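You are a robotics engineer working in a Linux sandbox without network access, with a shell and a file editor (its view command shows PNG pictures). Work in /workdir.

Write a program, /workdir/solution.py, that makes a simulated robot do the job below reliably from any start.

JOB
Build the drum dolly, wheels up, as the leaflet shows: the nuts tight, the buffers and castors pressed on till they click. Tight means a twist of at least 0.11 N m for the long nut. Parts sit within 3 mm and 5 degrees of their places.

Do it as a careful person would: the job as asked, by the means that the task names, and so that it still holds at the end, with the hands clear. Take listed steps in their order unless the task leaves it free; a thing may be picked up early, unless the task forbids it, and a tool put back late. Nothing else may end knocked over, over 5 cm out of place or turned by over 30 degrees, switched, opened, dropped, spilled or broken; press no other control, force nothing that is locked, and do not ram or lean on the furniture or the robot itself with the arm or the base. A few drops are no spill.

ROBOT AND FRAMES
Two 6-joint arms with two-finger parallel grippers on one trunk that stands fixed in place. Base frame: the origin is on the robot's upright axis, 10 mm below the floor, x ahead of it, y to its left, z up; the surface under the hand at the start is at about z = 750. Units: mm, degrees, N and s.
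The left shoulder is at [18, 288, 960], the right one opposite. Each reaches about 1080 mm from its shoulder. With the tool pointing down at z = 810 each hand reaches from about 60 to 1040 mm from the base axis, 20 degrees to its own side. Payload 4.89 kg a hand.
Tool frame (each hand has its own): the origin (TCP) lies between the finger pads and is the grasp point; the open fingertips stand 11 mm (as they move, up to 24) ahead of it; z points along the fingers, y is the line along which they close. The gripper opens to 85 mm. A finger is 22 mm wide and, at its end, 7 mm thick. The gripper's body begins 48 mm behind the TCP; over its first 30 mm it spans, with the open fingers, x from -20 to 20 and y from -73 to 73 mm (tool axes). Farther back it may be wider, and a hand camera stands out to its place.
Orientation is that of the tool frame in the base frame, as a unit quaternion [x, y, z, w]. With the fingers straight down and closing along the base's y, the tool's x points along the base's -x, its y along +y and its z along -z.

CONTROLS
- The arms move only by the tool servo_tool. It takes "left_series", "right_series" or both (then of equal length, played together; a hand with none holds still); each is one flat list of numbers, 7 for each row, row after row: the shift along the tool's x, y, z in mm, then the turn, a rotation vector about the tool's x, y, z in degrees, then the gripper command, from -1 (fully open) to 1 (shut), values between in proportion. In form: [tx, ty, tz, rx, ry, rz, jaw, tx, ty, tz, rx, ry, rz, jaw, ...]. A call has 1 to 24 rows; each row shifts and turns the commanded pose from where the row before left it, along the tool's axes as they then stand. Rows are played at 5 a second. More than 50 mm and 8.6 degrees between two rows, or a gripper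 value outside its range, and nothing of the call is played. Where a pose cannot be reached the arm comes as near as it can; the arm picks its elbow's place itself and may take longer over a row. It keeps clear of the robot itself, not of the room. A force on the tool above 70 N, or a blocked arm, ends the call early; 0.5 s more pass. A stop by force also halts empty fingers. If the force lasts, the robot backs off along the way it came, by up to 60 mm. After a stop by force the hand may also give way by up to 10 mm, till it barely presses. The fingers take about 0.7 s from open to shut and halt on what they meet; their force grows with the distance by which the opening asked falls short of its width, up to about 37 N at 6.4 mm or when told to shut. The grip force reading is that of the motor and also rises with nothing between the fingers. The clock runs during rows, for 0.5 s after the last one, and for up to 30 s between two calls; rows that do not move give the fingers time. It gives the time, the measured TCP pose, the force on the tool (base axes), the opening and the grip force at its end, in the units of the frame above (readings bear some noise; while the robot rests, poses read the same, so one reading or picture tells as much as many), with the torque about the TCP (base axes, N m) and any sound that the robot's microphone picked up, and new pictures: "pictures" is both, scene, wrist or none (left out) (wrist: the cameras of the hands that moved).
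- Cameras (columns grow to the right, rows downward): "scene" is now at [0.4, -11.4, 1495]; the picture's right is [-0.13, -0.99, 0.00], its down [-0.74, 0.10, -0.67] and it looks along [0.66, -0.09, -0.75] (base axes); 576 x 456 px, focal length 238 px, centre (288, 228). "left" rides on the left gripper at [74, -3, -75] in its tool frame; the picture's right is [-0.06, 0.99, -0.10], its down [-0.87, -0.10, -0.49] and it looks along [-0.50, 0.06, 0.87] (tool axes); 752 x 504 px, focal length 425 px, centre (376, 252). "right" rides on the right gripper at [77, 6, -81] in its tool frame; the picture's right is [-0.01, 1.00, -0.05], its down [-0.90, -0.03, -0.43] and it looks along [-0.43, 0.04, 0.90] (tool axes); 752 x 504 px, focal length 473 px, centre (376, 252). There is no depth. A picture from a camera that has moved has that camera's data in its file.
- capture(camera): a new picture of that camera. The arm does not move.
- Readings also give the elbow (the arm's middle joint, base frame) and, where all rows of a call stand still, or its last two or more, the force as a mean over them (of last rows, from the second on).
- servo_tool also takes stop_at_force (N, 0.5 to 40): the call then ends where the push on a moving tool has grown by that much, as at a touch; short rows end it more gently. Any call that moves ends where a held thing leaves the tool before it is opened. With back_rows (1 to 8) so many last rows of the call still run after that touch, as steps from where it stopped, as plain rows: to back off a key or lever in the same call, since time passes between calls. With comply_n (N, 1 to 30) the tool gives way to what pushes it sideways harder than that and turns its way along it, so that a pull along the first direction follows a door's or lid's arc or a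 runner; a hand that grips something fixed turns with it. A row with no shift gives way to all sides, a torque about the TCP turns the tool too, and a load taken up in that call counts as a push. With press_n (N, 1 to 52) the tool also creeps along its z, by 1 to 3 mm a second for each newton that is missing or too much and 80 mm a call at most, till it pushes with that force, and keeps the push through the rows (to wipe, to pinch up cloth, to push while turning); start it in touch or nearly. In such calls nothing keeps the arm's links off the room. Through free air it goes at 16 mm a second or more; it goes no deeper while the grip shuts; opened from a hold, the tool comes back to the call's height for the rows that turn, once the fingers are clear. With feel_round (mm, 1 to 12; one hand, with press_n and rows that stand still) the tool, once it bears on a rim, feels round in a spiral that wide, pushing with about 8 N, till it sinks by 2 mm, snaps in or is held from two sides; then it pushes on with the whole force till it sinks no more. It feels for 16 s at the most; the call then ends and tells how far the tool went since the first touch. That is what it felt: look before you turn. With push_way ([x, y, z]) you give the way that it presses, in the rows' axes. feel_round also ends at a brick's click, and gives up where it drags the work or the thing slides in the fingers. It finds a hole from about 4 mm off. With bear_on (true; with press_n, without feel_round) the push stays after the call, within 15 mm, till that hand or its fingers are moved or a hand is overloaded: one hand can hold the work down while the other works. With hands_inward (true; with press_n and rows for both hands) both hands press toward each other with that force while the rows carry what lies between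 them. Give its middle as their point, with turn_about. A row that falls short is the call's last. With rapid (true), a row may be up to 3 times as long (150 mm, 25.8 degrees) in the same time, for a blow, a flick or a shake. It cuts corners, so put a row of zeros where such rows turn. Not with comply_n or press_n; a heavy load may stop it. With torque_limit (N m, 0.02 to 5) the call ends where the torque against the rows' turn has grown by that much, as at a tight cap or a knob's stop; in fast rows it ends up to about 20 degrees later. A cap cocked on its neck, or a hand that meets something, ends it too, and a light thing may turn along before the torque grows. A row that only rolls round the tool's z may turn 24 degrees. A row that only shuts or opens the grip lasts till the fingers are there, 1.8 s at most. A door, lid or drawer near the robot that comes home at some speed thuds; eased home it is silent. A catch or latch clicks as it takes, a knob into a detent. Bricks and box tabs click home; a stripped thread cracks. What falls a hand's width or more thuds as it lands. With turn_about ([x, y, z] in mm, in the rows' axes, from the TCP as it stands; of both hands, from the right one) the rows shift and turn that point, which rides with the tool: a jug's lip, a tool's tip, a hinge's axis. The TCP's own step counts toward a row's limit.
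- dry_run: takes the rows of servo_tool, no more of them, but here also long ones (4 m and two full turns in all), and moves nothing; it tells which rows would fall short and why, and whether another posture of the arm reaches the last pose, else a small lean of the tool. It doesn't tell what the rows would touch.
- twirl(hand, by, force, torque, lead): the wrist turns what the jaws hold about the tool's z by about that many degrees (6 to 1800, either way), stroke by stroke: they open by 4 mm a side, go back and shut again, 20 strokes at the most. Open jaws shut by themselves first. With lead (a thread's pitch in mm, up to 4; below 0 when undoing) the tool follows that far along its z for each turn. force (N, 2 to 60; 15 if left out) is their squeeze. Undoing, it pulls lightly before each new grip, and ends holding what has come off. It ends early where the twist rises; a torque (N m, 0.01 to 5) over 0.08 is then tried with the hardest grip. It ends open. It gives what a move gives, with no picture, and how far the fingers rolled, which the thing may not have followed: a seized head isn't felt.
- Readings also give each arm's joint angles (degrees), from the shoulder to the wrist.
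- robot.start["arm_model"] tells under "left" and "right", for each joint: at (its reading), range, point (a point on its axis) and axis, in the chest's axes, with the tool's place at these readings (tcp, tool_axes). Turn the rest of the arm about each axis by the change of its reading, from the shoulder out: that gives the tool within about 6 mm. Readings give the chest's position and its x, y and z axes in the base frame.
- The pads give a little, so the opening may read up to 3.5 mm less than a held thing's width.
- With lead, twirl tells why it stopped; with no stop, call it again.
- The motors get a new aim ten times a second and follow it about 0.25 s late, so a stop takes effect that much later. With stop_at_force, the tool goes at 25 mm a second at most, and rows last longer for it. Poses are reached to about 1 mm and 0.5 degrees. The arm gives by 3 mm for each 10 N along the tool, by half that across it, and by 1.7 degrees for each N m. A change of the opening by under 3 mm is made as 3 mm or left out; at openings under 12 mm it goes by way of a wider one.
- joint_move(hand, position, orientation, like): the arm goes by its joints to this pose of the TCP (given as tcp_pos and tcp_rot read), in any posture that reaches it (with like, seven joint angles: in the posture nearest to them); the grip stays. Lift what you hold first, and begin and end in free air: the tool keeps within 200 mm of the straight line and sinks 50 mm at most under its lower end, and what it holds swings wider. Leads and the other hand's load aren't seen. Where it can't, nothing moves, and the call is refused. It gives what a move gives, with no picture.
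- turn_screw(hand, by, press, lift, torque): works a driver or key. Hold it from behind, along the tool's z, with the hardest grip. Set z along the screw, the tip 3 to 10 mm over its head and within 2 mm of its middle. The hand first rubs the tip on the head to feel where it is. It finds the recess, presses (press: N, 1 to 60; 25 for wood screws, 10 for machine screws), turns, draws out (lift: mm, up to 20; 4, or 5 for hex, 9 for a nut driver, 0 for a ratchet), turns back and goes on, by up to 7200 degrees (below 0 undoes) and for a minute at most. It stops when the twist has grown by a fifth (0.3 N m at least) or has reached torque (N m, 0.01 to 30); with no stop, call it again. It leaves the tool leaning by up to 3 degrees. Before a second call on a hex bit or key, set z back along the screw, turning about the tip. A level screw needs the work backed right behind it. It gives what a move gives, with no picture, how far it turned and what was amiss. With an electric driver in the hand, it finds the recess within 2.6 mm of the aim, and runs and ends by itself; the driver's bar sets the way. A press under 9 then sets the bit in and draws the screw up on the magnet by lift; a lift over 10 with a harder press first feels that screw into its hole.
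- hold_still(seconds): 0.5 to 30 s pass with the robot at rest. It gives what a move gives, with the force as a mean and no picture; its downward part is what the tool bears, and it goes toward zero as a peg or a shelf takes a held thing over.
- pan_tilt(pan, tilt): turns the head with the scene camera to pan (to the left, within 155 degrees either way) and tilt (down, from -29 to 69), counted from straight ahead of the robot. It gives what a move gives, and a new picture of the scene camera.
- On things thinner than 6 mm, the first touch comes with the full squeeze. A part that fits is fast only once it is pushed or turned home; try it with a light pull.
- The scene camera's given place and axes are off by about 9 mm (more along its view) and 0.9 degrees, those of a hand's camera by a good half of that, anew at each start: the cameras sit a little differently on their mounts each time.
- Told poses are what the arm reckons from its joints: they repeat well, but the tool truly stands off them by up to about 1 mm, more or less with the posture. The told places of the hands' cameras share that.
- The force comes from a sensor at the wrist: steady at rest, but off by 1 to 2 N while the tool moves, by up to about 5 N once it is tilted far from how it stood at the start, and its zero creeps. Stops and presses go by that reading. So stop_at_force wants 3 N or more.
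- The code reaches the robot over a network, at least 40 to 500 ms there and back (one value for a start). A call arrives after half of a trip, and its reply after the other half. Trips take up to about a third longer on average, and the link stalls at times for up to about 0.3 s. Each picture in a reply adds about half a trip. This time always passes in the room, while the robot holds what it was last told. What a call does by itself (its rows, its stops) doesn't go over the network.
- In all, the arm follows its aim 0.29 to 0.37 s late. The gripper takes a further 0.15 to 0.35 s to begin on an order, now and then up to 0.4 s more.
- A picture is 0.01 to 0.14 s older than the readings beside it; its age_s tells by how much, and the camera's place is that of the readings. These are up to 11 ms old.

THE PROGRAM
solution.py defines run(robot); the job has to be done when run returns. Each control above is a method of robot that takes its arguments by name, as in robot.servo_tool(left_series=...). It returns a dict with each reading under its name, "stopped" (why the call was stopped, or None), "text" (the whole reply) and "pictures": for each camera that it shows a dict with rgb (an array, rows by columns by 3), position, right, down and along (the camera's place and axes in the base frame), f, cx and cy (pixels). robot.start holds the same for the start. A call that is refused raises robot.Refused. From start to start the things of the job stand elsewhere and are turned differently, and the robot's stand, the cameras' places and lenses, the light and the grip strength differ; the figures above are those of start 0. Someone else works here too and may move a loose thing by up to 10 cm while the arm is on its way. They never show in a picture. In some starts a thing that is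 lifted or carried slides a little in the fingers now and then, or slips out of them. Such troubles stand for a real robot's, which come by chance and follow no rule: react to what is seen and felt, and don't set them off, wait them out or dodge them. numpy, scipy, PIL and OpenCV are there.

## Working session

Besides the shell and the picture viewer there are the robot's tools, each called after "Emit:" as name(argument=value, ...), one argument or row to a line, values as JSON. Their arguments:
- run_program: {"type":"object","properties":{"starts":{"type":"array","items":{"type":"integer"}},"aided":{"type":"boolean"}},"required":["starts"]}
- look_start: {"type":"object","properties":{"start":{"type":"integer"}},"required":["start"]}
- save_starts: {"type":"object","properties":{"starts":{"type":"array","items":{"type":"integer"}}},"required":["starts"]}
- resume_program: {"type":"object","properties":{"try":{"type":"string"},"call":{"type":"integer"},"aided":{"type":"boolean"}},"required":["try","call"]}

Start 0 reads:
t: 0.0
left_tcp_pos: [546.0, 125.8, 1106.0]
left_tcp_rot: [0.0, 1.0, 0.0, 0.0]
left_force: [0.0, 0.0, 0.0]
left_ft_torque: [0.0, 0.0, 0.0]
left_width: 85.1
left_grip_force: 0.1
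left_joint angles: [17.5, 8.3, 0.0, 86.5, 94.8, 90.0, 17.5]
left_elbow: [115.9, 394.8, 1381.0]
right_tcp_pos: [546.7, -283.9, 1090.9]
right_tcp_rot: [0.0, 1.0, 0.0, 0.0]
right_force: [0.0, 0.0, 0.0]
right_ft_torque: [0.0, 0.0, 0.0]
right_width: 85.1
right_grip_force: 0.0
right_joint angles: [0.2, -0.2, 0.0, 97.8, 97.6, 90.0, 0.2]
right_elbow: [59.0, -413.0, 1385.1]
chest position: [-0.0, 0.1, 960.1]
chest axes: [[1.0, -0.0001, 0.0], [0.0001, 1.0, 0.0], [0.0, 0.0, 1.0]]
head pan, tilt: [-7.5, 48.2]
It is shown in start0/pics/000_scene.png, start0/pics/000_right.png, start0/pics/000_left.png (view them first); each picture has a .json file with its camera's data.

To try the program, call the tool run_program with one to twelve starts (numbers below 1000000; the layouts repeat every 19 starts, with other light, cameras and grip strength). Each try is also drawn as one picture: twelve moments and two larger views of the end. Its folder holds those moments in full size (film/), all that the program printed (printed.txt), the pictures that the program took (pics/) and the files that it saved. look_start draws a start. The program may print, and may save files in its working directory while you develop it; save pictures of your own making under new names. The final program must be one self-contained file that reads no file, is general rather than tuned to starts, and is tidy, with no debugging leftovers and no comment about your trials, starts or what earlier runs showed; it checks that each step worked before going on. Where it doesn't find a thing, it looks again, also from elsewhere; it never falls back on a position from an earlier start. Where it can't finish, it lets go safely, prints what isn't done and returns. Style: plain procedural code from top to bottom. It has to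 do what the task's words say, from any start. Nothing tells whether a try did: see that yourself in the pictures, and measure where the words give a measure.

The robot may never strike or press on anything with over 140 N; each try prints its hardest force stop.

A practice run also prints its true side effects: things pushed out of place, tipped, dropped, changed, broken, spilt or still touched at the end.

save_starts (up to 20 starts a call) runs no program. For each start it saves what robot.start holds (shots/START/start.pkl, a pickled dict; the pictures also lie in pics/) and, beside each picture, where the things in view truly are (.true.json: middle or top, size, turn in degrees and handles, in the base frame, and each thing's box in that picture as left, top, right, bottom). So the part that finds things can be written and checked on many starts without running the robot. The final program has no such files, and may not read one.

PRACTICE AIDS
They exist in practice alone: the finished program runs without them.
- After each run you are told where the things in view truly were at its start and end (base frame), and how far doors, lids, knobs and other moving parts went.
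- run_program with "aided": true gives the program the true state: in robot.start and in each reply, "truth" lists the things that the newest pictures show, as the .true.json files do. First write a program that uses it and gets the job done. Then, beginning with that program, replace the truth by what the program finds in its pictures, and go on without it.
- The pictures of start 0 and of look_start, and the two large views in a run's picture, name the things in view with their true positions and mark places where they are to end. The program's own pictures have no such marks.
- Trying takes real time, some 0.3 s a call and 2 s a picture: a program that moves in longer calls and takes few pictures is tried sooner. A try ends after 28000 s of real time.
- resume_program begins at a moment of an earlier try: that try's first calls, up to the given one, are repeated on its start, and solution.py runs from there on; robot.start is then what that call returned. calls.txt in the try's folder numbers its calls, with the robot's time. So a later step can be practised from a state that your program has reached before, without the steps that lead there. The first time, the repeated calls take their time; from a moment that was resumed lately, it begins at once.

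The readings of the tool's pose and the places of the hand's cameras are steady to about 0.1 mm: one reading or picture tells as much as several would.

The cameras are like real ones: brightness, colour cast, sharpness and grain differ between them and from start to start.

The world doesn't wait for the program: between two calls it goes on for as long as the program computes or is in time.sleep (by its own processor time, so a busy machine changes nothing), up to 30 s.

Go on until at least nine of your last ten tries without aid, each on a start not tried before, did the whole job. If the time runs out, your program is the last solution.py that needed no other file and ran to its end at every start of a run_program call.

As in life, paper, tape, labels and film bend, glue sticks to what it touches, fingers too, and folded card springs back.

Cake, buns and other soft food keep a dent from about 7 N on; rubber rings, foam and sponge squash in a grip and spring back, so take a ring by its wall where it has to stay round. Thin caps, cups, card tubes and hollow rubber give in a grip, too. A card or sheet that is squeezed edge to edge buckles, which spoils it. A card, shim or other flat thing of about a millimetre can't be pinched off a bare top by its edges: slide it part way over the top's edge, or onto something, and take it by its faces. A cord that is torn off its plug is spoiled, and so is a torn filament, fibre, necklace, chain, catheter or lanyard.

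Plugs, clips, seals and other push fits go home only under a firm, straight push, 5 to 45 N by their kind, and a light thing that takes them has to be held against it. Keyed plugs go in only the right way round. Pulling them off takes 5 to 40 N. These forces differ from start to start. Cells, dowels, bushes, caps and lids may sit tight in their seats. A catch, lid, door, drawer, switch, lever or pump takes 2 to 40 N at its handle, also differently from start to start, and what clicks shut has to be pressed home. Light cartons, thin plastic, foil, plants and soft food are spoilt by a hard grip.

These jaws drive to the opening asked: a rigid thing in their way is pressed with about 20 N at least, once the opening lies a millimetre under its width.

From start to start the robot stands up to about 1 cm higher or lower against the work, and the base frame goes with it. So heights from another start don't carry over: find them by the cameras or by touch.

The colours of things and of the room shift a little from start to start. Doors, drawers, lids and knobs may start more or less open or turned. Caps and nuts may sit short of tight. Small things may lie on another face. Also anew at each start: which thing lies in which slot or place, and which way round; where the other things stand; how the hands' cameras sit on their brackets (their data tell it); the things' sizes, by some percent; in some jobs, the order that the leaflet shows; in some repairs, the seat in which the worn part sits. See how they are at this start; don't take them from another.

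```bash
cd /workdir && ls -laR . | head -50 && cat start0/pics/*.json && nproc && free -g
```

```text
.:
total 16
drwxr-xr-x  4 agent agent 4096 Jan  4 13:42 .
drwxr-xr-x 22 root  root  4096 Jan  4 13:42 ..
drwxr-xr-x  2 agent agent 4096 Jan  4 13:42 pics
drwxr-xr-x  3 agent agent 4096 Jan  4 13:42 start0

./pics:
total 8
drwxr-xr-x 2 agent agent 4096 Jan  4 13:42 .
drwxr-xr-x 4 agent agent 4096 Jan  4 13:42 ..

./start0:
total 12
drwxr-xr-x 3 agent agent 4096 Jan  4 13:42 .
drwxr-xr-x 4 agent agent 4096 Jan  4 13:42 ..
drwxr-xr-x 2 agent agent 4096 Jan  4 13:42 pics

./start0/pics:
total 1420
drwxr-xr-x 2 agent agent   4096 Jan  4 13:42 .
drwxr-xr-x 3 agent agent   4096 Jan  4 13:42 ..
-rw-r--r-- 1 agent agent    191 Jan  1  1970 000_left.json
-rw-r--r-- 1 agent agent 495103 Jan  1  1970 000_left.png
-rw-r--r-- 1 agent agent    197 Jan  1  1970 000_right.json
-rw-r--r-- 1 agent agent 512678 Jan  1  1970 000_right.png
-rw-r--r-- 1 agent agent    195 Jan  1  1970 000_scene.json
-rw-r--r-- 1 agent agent 419584 Jan  1  1970 000_scene.png
{"position": [472.5, 124.0, 1181.5], "right": [0.0613, 0.9926, 0.1043], "down": [0.865, -0.105, 0.4907], "along": [0.498, 0.0602, -0.865], "f": 425.2, "cx": 376.0, "cy": 252.0, "age_s": 0.03}{"position": [469.7, -278.3, 1172.1], "right": [0.0096, 0.9989, 0.0452], "down": [0.9001, -0.0283, 0.4346], "along": [0.4354, 0.0365, -0.8995], "f": 472.6, "cx": 376.0, "cy": 252.0, "age_s": 0.045}{"position": [0.4, -11.4, 1495.0], "right": [-0.1306, -0.9914, 0.0], "down": [-0.7391, 0.0974, -0.6665], "along": [0.6608, -0.0871, -0.7455], "f": 238.2, "cx": 288.0, "cy": 228.0, "age_s": 0.023}2
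               total        used        free      shared  buff/cache   available
Mem:               3           0           3           0           0           3
Swap:              0           0           0
```

View /workdir/start0/pics/000_scene.png

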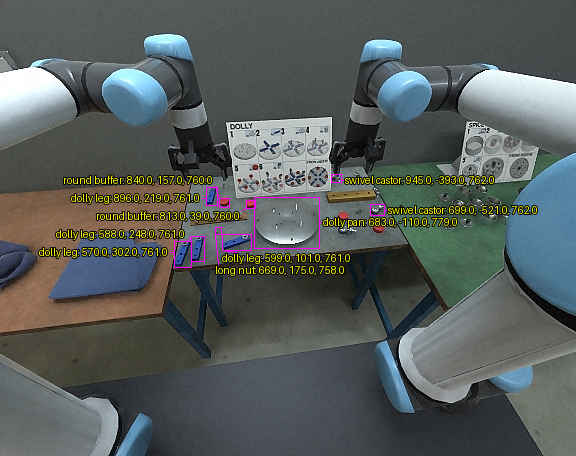

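View /workdir/start0/pics/000_right.png

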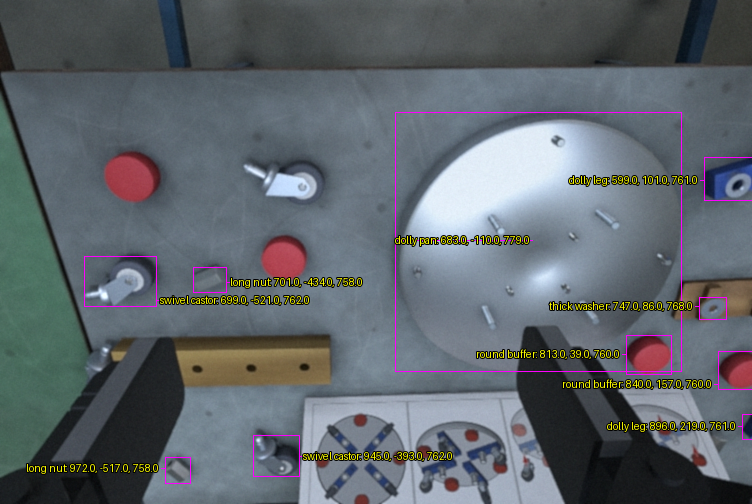

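View /workdir/start0/pics/000_left.png

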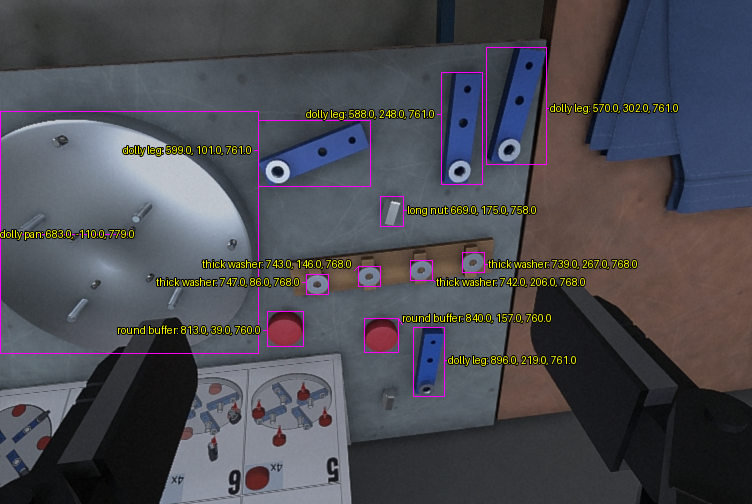

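Emit:
save_starts(
  starts=[0,1,2,3,4,5,6,7,8,9,10,11,12,13,14,15,16,17,18],
)

```text
shots/0: start.pkl, pics/000_scene.true.json, pics/000_right.true.json, pics/000_left.true.json
shots/1: start.pkl, pics/000_scene.true.json, pics/000_right.true.json, pics/000_left.true.json
shots/2: start.pkl, pics/000_scene.true.json, pics/000_right.true.json, pics/000_left.true.json
shots/3: start.pkl, pics/000_scene.true.json, pics/000_right.true.json, pics/000_left.true.json
shots/4: start.pkl, pics/000_scene.true.json, pics/000_right.true.json, pics/000_left.true.json
shots/5: start.pkl, pics/000_scene.true.json, pics/000_right.true.json, pics/000_left.true.json
shots/6: start.pkl, pics/000_scene.true.json, pics/000_right.true.json, pics/000_left.true.json
shots/7: start.pkl, pics/000_scene.true.json, pics/000_right.true.json, pics/000_left.true.json
shots/8: start.pkl, pics/000_scene.true.json, pics/000_right.true.json, pics/000_left.true.json
shots/9: start.pkl, pics/000_scene.true.json, pics/000_right.true.json, pics/000_left.true.json
shots/10: start.pkl, pics/000_scene.true.json, pics/000_right.true.json, pics/000_left.true.json
shots/11: start.pkl, pics/000_scene.true.json, pics/000_right.true.json, pics/000_left.true.json
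shots/12: start.pkl, pics/000_scene.true.json, pics/000_right.true.json, pics/000_left.true.json
shots/13: start.pkl, pics/000_scene.true.json, pics/000_right.true.json, pics/000_left.true.json
shots/14: start.pkl, pics/000_scene.true.json, pics/000_right.true.json, pics/000_left.true.json
shots/15: start.pkl, pics/000_scene.true.json, pics/000_right.true.json, pics/000_left.true.json
shots/16: start.pkl, pics/000_scene.true.json, pics/000_right.true.json, pics/000_left.true.json
shots/17: start.pkl, pics/000_scene.true.json, pics/000_right.true.json, pics/000_left.true.json
shots/18: start.pkl, pics/000_scene.true.json, pics/000_right.true.json, pics/000_left.true.json
```

```bash
cd /workdir && ls -la shots/0 shots/0/pics && cat shots/0/pics/000_scene.true.json; echo; cat shots/0/pics/000_left.true.json; echo; cat shots/0/pics/000_right.true.json; python3 -c "
import pickle
d=pickle.load(open('shots/0/start.pkl','rb'))
for k,v in d.items():
    if k!='pictures': print(k,v)
print({k:list(v.keys()) for k,v in d['pictures'].items()})
"; python3 -V; pip list 2>/dev/null
```

```text
shots/0:
total 3008
drwxr-xr-x  3 agent agent    4096 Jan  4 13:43 .
drwxr-xr-x 21 agent agent    4096 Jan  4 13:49 ..
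drwxr-xr-x  2 agent agent    4096 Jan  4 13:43 pics
-rw-r--r--  1 agent agent 3066674 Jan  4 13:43 start.pkl

shots/0/pics:
total 1452
drwxr-xr-x 2 agent agent   4096 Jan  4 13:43 .
drwxr-xr-x 3 agent agent   4096 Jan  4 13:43 ..
-rw-r--r-- 1 agent agent    191 Jan  1  1970 000_left.json
-rw-r--r-- 1 agent agent 501461 Jan  1  1970 000_left.png
-rw-r--r-- 1 agent agent   2624 Jan  1  1970 000_left.true.json
-rw-r--r-- 1 agent agent    197 Jan  1  1970 000_right.json
-rw-r--r-- 1 agent agent 524185 Jan  1  1970 000_right.png
-rw-r--r-- 1 agent agent   2569 Jan  1  1970 000_right.true.json
-rw-r--r-- 1 agent agent    195 Jan  1  1970 000_scene.json
-rw-r--r-- 1 agent agent 425296 Jan  1  1970 000_scene.png
-rw-r--r-- 1 agent agent   2570 Jan  1  1970 000_scene.true.json
{"time_s": 0.0, "things": [{"name": "dolly pan", "centre": [683.0, -110.0, 779.0], "size": [274.0, 274.0, 58.0], "yaw": -88.0, "tilt": 0, "foot_top_z": [750.0, 808.0], "box": [254, 197, 319, 248]}, {"name": "dolly leg", "centre": [599.0, 101.0, 761.0], "size": [107.0, 25.0, 23.0], "yaw": -73.0, "tilt": 0, "foot_top_z": [750.0, 773.0], "box": [222, 234, 251, 250]}, {"name": "thick washer", "centre": [739.0, 267.0, 768.0], "size": [25.0, 25.0, 3.0], "yaw": -87.0, "tilt": 0, "foot_top_z": [766.0, 769.0]}, {"name": "dolly leg", "centre": [896.0, 219.0, 761.0], "size": [107.0, 25.0, 23.0], "yaw": -7.0, "tilt": 0, "foot_top_z": [750.0, 773.0], "box": [206, 187, 217, 205]}, {"name": "thick washer", "centre": [742.0, 206.0, 768.0], "size": [25.0, 25.0, 3.0], "yaw": 97.0, "tilt": 0, "foot_top_z": [766.0, 769.0]}, {"name": "dolly leg", "centre": [570.0, 302.0, 761.0], "size": [107.0, 25.0, 23.0], "yaw": -10.0, "tilt": 0, "foot_top_z": [750.0, 773.0], "box": [174, 241, 191, 267]}, {"name": "thick washer", "centre": [743.0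, 146.0, 768.0], "size": [25.0, 25.0, 3.0], "yaw": -89.0, "tilt": 0, "foot_top_z": [766.0, 769.0]}, {"name": "dolly leg", "centre": [588.0, 248.0, 761.0], "size": [107.0, 25.0, 23.0], "yaw": -4.0, "tilt": 0, "foot_top_z": [750.0, 773.0], "box": [191, 236, 204, 261]}, {"name": "thick washer", "centre": [747.0, 86.0, 768.0], "size": [25.0, 25.0, 3.0], "yaw": 87.0, "tilt": 0, "foot_top_z": [766.0, 769.0]}, {"name": "long nut", "centre": [701.0, -434.0, 758.0], "size": [17.0, 19.0, 27.0], "yaw": 113.0, "tilt": 90, "foot_top_z": [750.0, 766.0]}, {"name": "swivel castor", "centre": [699.0, -521.0, 762.0], "size": [45.0, 27.0, 71.0], "yaw": -171.0, "tilt": 94, "foot_top_z": [747.0, 778.0], "box": [370, 204, 384, 215]}, {"name": "round buffer", "centre": [813.0, 39.0, 760.0], "size": [43.0, 43.0, 20.0], "yaw": -177.0, "tilt": 0, "foot_top_z": [750.0, 770.0], "box": [246, 200, 255, 208]}, {"name": "long nut", "centre": [669.0, 175.0, 758.0], "size": [17.0, 19.0, 27.0], "yaw": 163.0, "tilt": 90, "foot_top_z": [750.0, 766.0], "box": [215, 227, 221, 234]}, {"name": "swivel castor", "centre": [945.0, -393.0, 762.0], "size": [45.0, 27.0, 71.0], "yaw": 106.0, "tilt": 94, "foot_top_z": [747.0, 778.0], "box": [331, 174, 341, 182]}, {"name": "round buffer", "centre": [840.0, 157.0, 760.0], "size": [43.0, 43.0, 20.0], "yaw": 30.0, "tilt": 0, "foot_top_z": [750.0, 770.0], "box": [219, 198, 229, 207]}, {"name": "long nut", "centre": [972.0, -517.0, 758.0], "size": [17.0, 19.0, 27.0], "yaw": 31.0, "tilt": 90, "foot_top_z": [750.0, 766.0]}]}
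{"time_s": 0.0, "things": [{"name": "dolly pan", "centre": [683.0, -110.0, 779.0], "size": [274.0, 274.0, 58.0], "yaw": -88.0, "tilt": 0, "foot_top_z": [750.0, 808.0], "box": [0, 111, 258, 353]}, {"name": "dolly leg", "centre": [599.0, 101.0, 761.0], "size": [107.0, 25.0, 23.0], "yaw": -73.0, "tilt": 0, "foot_top_z": [750.0, 773.0], "box": [258, 120, 370, 186]}, {"name": "thick washer", "centre": [739.0, 267.0, 768.0], "size": [25.0, 25.0, 3.0], "yaw": -87.0, "tilt": 0, "foot_top_z": [766.0, 769.0], "box": [462, 252, 484, 272]}, {"name": "dolly leg", "centre": [896.0, 219.0, 761.0], "size": [107.0, 25.0, 23.0], "yaw": -7.0, "tilt": 0, "foot_top_z": [750.0, 773.0], "box": [413, 327, 444, 396]}, {"name": "thick washer", "centre": [742.0, 206.0, 768.0], "size": [25.0, 25.0, 3.0], "yaw": 97.0, "tilt": 0, "foot_top_z": [766.0, 769.0], "box": [410, 260, 432, 280]}, {"name": "dolly leg", "centre": [570.0, 302.0, 761.0], "size": [107.0, 25.0, 23.0], "yaw": -10.0, "tilt": 0, "foot_top_z": [750.0, 773.0], "box": [486, 47, 546, 164]}, {"name": "thick washer", "centre": [743.0, 146.0, 768.0], "size": [25.0, 25.0, 3.0], "yaw": -89.0, "tilt": 0, "foot_top_z": [766.0, 769.0], "box": [358, 266, 380, 286]}, {"name": "dolly leg", "centre": [588.0, 248.0, 761.0], "size": [107.0, 25.0, 23.0], "yaw": -4.0, "tilt": 0, "foot_top_z": [750.0, 773.0], "box": [441, 72, 482, 184]}, {"name": "thick washer", "centre": [747.0, 86.0, 768.0], "size": [25.0, 25.0, 3.0], "yaw": 87.0, "tilt": 0, "foot_top_z": [766.0, 769.0], "box": [306, 274, 328, 294]}, {"name": "long nut", "centre": [701.0, -434.0, 758.0], "size": [17.0, 19.0, 27.0], "yaw": 113.0, "tilt": 90, "foot_top_z": [750.0, 766.0]}, {"name": "swivel castor", "centre": [699.0, -521.0, 762.0], "size": [45.0, 27.0, 71.0], "yaw": -171.0, "tilt": 94, "foot_top_z":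 [747.0, 778.0]}, {"name": "round buffer", "centre": [813.0, 39.0, 760.0], "size": [43.0, 43.0, 20.0], "yaw": -177.0, "tilt": 0, "foot_top_z": [750.0, 770.0], "box": [267, 311, 303, 346]}, {"name": "long nut", "centre": [669.0, 175.0, 758.0], "size": [17.0, 19.0, 27.0], "yaw": 163.0, "tilt": 90, "foot_top_z": [750.0, 766.0], "box": [380, 196, 403, 226]}, {"name": "swivel castor", "centre": [945.0, -393.0, 762.0], "size": [45.0, 27.0, 71.0], "yaw": 106.0, "tilt": 94, "foot_top_z": [747.0, 778.0]}, {"name": "round buffer", "centre": [840.0, 157.0, 760.0], "size": [43.0, 43.0, 20.0], "yaw": 30.0, "tilt": 0, "foot_top_z": [750.0, 770.0], "box": [364, 318, 398, 352]}, {"name": "long nut", "centre": [972.0, -517.0, 758.0], "size": [17.0, 19.0, 27.0], "yaw": 31.0, "tilt": 90, "foot_top_z": [750.0, 766.0]}]}
{"time_s": 0.0, "things": [{"name": "dolly pan", "centre": [683.0, -110.0, 779.0], "size": [274.0, 274.0, 58.0], "yaw": -88.0, "tilt": 0, "foot_top_z": [750.0, 808.0], "box": [395, 112, 681, 371]}, {"name": "dolly leg", "centre": [599.0, 101.0, 761.0], "size": [107.0, 25.0, 23.0], "yaw": -73.0, "tilt": 0, "foot_top_z": [750.0, 773.0], "box": [704, 157, 752, 200]}, {"name": "thick washer", "centre": [739.0, 267.0, 768.0], "size": [25.0, 25.0, 3.0], "yaw": -87.0, "tilt": 0, "foot_top_z": [766.0, 769.0]}, {"name": "dolly leg", "centre": [896.0, 219.0, 761.0], "size": [107.0, 25.0, 23.0], "yaw": -7.0, "tilt": 0, "foot_top_z": [750.0, 773.0], "box": [742, 414, 752, 439]}, {"name": "thick washer", "centre": [742.0, 206.0, 768.0], "size": [25.0, 25.0, 3.0], "yaw": 97.0, "tilt": 0, "foot_top_z": [766.0, 769.0]}, {"name": "dolly leg", "centre": [570.0, 302.0, 761.0], "size": [107.0, 25.0, 23.0], "yaw": -10.0, "tilt": 0, "foot_top_z": [750.0, 773.0]}, {"name": "thick washer", "centre":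 [743.0, 146.0, 768.0], "size": [25.0, 25.0, 3.0], "yaw": -89.0, "tilt": 0, "foot_top_z": [766.0, 769.0]}, {"name": "dolly leg", "centre": [588.0, 248.0, 761.0], "size": [107.0, 25.0, 23.0], "yaw": -4.0, "tilt": 0, "foot_top_z": [750.0, 773.0]}, {"name": "thick washer", "centre": [747.0, 86.0, 768.0], "size": [25.0, 25.0, 3.0], "yaw": 87.0, "tilt": 0, "foot_top_z": [766.0, 769.0], "box": [699, 297, 726, 319]}, {"name": "long nut", "centre": [701.0, -434.0, 758.0], "size": [17.0, 19.0, 27.0], "yaw": 113.0, "tilt": 90, "foot_top_z": [750.0, 766.0], "box": [193, 267, 226, 292]}, {"name": "swivel castor", "centre": [699.0, -521.0, 762.0], "size": [45.0, 27.0, 71.0], "yaw": -171.0, "tilt": 94, "foot_top_z": [747.0, 778.0], "box": [84, 256, 156, 306]}, {"name": "round buffer", "centre": [813.0, 39.0, 760.0], "size": [43.0, 43.0, 20.0], "yaw": -177.0, "tilt": 0, "foot_top_z": [750.0, 770.0], "box": [626, 335, 671, 374]}, {"name": "long nut", "centre": [669.0, 175.0, 758.0], "size": [17.0, 19.0, 27.0], "yaw": 163.0, "tilt": 90, "foot_top_z": [750.0, 766.0]}, {"name": "swivel castor", "centre": [945.0, -393.0, 762.0], "size": [45.0, 27.0, 71.0], "yaw": 106.0, "tilt": 94, "foot_top_z": [747.0, 778.0], "box": [253, 435, 299, 476]}, {"name": "round buffer", "centre": [840.0, 157.0, 760.0], "size": [43.0, 43.0, 20.0], "yaw": 30.0, "tilt": 0, "foot_top_z": [750.0, 770.0], "box": [718, 351, 752, 389]}, {"name": "long nut", "centre": [972.0, -517.0, 758.0], "size": [17.0, 19.0, 27.0], "yaw": 31.0, "tilt": 90, "foot_top_z": [750.0, 766.0], "box": [165, 457, 190, 483]}]}stopped None
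text t: 0.0
left_tcp_pos: [546.0, 125.8, 1106.0]
left_tcp_rot: [0.0, 1.0, 0.0, 0.0]
left_force: [0.0, 0.0, 0.0]
left_ft_torque: [0.0, 0.0, 0.0]
left_width: 85.1
left_grip_force: 0.1
left_joint angles: [17.5, 8.3, 0.0, 86.5, 94.8, 90.0, 17.5]
left_elbow: [115.9, 394.8, 1381.0]
right_tcp_pos: [546.7, -283.9, 1090.9]
right_tcp_rot: [0.0, 1.0, 0.0, 0.0]
right_force: [0.0, 0.0, 0.0]
right_ft_torque: [0.0, 0.0, 0.0]
right_width: 85.1
right_grip_force: 0.0
right_joint angles: [0.2, -0.2, 0.0, 97.8, 97.6, 90.0, 0.2]
right_elbow: [59.0, -413.0, 1385.1]
chest position: [-0.0, 0.1, 960.1]
chest axes: [[1.0, -0.0001, 0.0], [0.0001, 1.0, 0.0], [0.0, 0.0, 1.0]]
head pan, tilt: [-7.5, 48.2]
t 0.0
left_tcp_pos [546.0, 125.8, 1106.0]
left_tcp_rot [0.0, 1.0, 0.0, 0.0]
left_force [0.0, 0.0, 0.0]
left_ft_torque [0.0, 0.0, 0.0]
left_width 85.1
left_grip_force 0.1
left_joint angles [17.5, 8.3, 0.0, 86.5, 94.8, 90.0, 17.5]
left_elbow [115.9, 394.8, 1381.0]
right_tcp_pos [546.7, -283.9, 1090.9]
right_tcp_rot [0.0, 1.0, 0.0, 0.0]
right_force [0.0, 0.0, 0.0]
right_ft_torque [0.0, 0.0, 0.0]
right_width 85.1
right_grip_force 0.0
right_joint angles [0.2, -0.2, 0.0, 97.8, 97.6, 90.0, 0.2]
right_elbow [59.0, -413.0, 1385.1]
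chest position [-0.0, 0.1, 960.1]
chest axes [[1.0, -0.0001, 0.0], [0.0001, 1.0, 0.0], [0.0, 0.0, 1.0]]
head pan, tilt [-7.5, 48.2]
arm_model {'left': {'at': [17.53, 8.3, 0.0, 86.48, 94.78, 89.99, 17.5], 'range': [[-170.0, 170.0], [-95.0, 112.0], [0.0, 0.0], [2.0, 164.0], [-66.0, 273.0], [-170.0, 170.0], [-175.0, 175.0]], 'point': [[60.0, 420.0, 0.0], [18.4, 288.4, 0.0], [18.4, 288.4, 0.0], [116.4, 394.9, 420.6], [488.9, 277.2, 387.9], [450.6, 156.1, 387.9], [546.0, 126.0, 287.9]], 'axis': [[0.0, 0.0, -1.0], [0.3011, 0.9536, 0.0], [0.0, 0.0, 0.0], [0.3011, 0.9536, 0.0], [-0.3011, -0.9536, 0.0], [0.9536, -0.3011, 0.0], [0.0001, 0.0002, 1.0]], 'slides': [False, False, False, False, False, False, False], 'tcp': [546.0, 126.0, 145.8], 'tool_axes': [[-1.0, 0.0005, 0.0001], [0.0005, 1.0, -0.0002], [-0.0001, -0.0002, -1.0]]}, 'right': {'at': [0.24, -0.18, 0.0, 97.79, 97.61, 89.99, 0.23], 'range': [[-170.0, 170.0], [-95.0, 112.0], [0.0, 0.0], [2.0, 164.0], [-66.0, 273.0], [-170.0, 170.0], [-175.0, 175.0]], 'point': [[60.0, -420.0, 0.0], [59.4, -282.0, 0.0], [59.4, -282.0, 0.0], [58.6, -413.0, 425.0], [447.2, -411.4, 373.1], [446.6, -284.4, 373.1], [546.6, -284.0, 273.1]], 'axis': [[0.0, 0.0, 1.0], [-0.0042, 1.0, 0.0], [0.0, 0.0, 0.0], [-0.0042, 1.0, 0.0], [0.0042, -1.0, 0.0], [-1.0, -0.0042, 0.0001], [-0.0001, 0.0001, -1.0]], 'slides': [False, False, False, False, False, False, False], 'tcp': [546.6, -283.9, 131.0], 'tool_axes': [[-1.0, -0.0002, 0.0001], [-0.0002, 1.0, 0.0001], [-0.0001, 0.0001, -1.0]]}}
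{'scene': ['position', 'right', 'down', 'along', 'f', 'cx', 'cy', 'age_s', 'rgb'], 'right': ['position', 'right', 'down', 'along', 'f', 'cx', 'cy', 'age_s', 'rgb'], 'left': ['position', 'right', 'down', 'along', 'f', 'cx', 'cy', 'age_s', 'rgb']}
Python 3.13.15
```

```bash
cd /workdir && mkdir -p v && python3 -c "
import numpy, scipy, cv2, PIL; print(numpy.__version__, scipy.__version__, cv2.__version__, PIL.__version__)
import cv2, numpy as np
im=cv2.imread('shots/0/pics/000_scene.png')
cv2.imwrite('v/a.png', cv2.resize(im[100:280,160:420],None,fx=5,fy=5,interpolation=cv2.INTER_CUBIC))
ims=[cv2.resize(cv2.imread(f'shots/{i}/pics/000_scene.png')[90:300,130:450],None,fx=1.5,fy=1.5,interpolation=cv2.INTER_CUBIC) for i in range(19)]
ims.append(ims[0]*0)
cv2.imwrite('v/b.png', np.vstack([np.hstack(ims[i*4:i*4+4]) for i in range(5)]))
"; python3 -c "import matplotlib" ; python3 -c "import torch"; python3 -c "import sklearn"; which gcc g++
```

```text
2.3.5 1.16.1 4.12.0 12.3.0Traceback (most recent call last):
  File "<string>", line 1, in <module>
    import matplotlib
ModuleNotFoundError: No module named 'matplotlib'
Traceback (most recent call last):
  File "<string>", line 1, in <module>
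    import torch
ModuleNotFoundError: No module named 'torch'
Traceback (most recent call last):
  File "<string>", line 1, in <module>
    import sklearn
ModuleNotFoundError: No module named 'sklearn'
which: no gcc in (/usr/local/sbin:/usr/local/bin:/usr/sbin:/usr/bin:/sbin:/bin)
which: no g++ in (/usr/local/sbin:/usr/local/bin:/usr/sbin:/usr/bin:/sbin:/bin)
```

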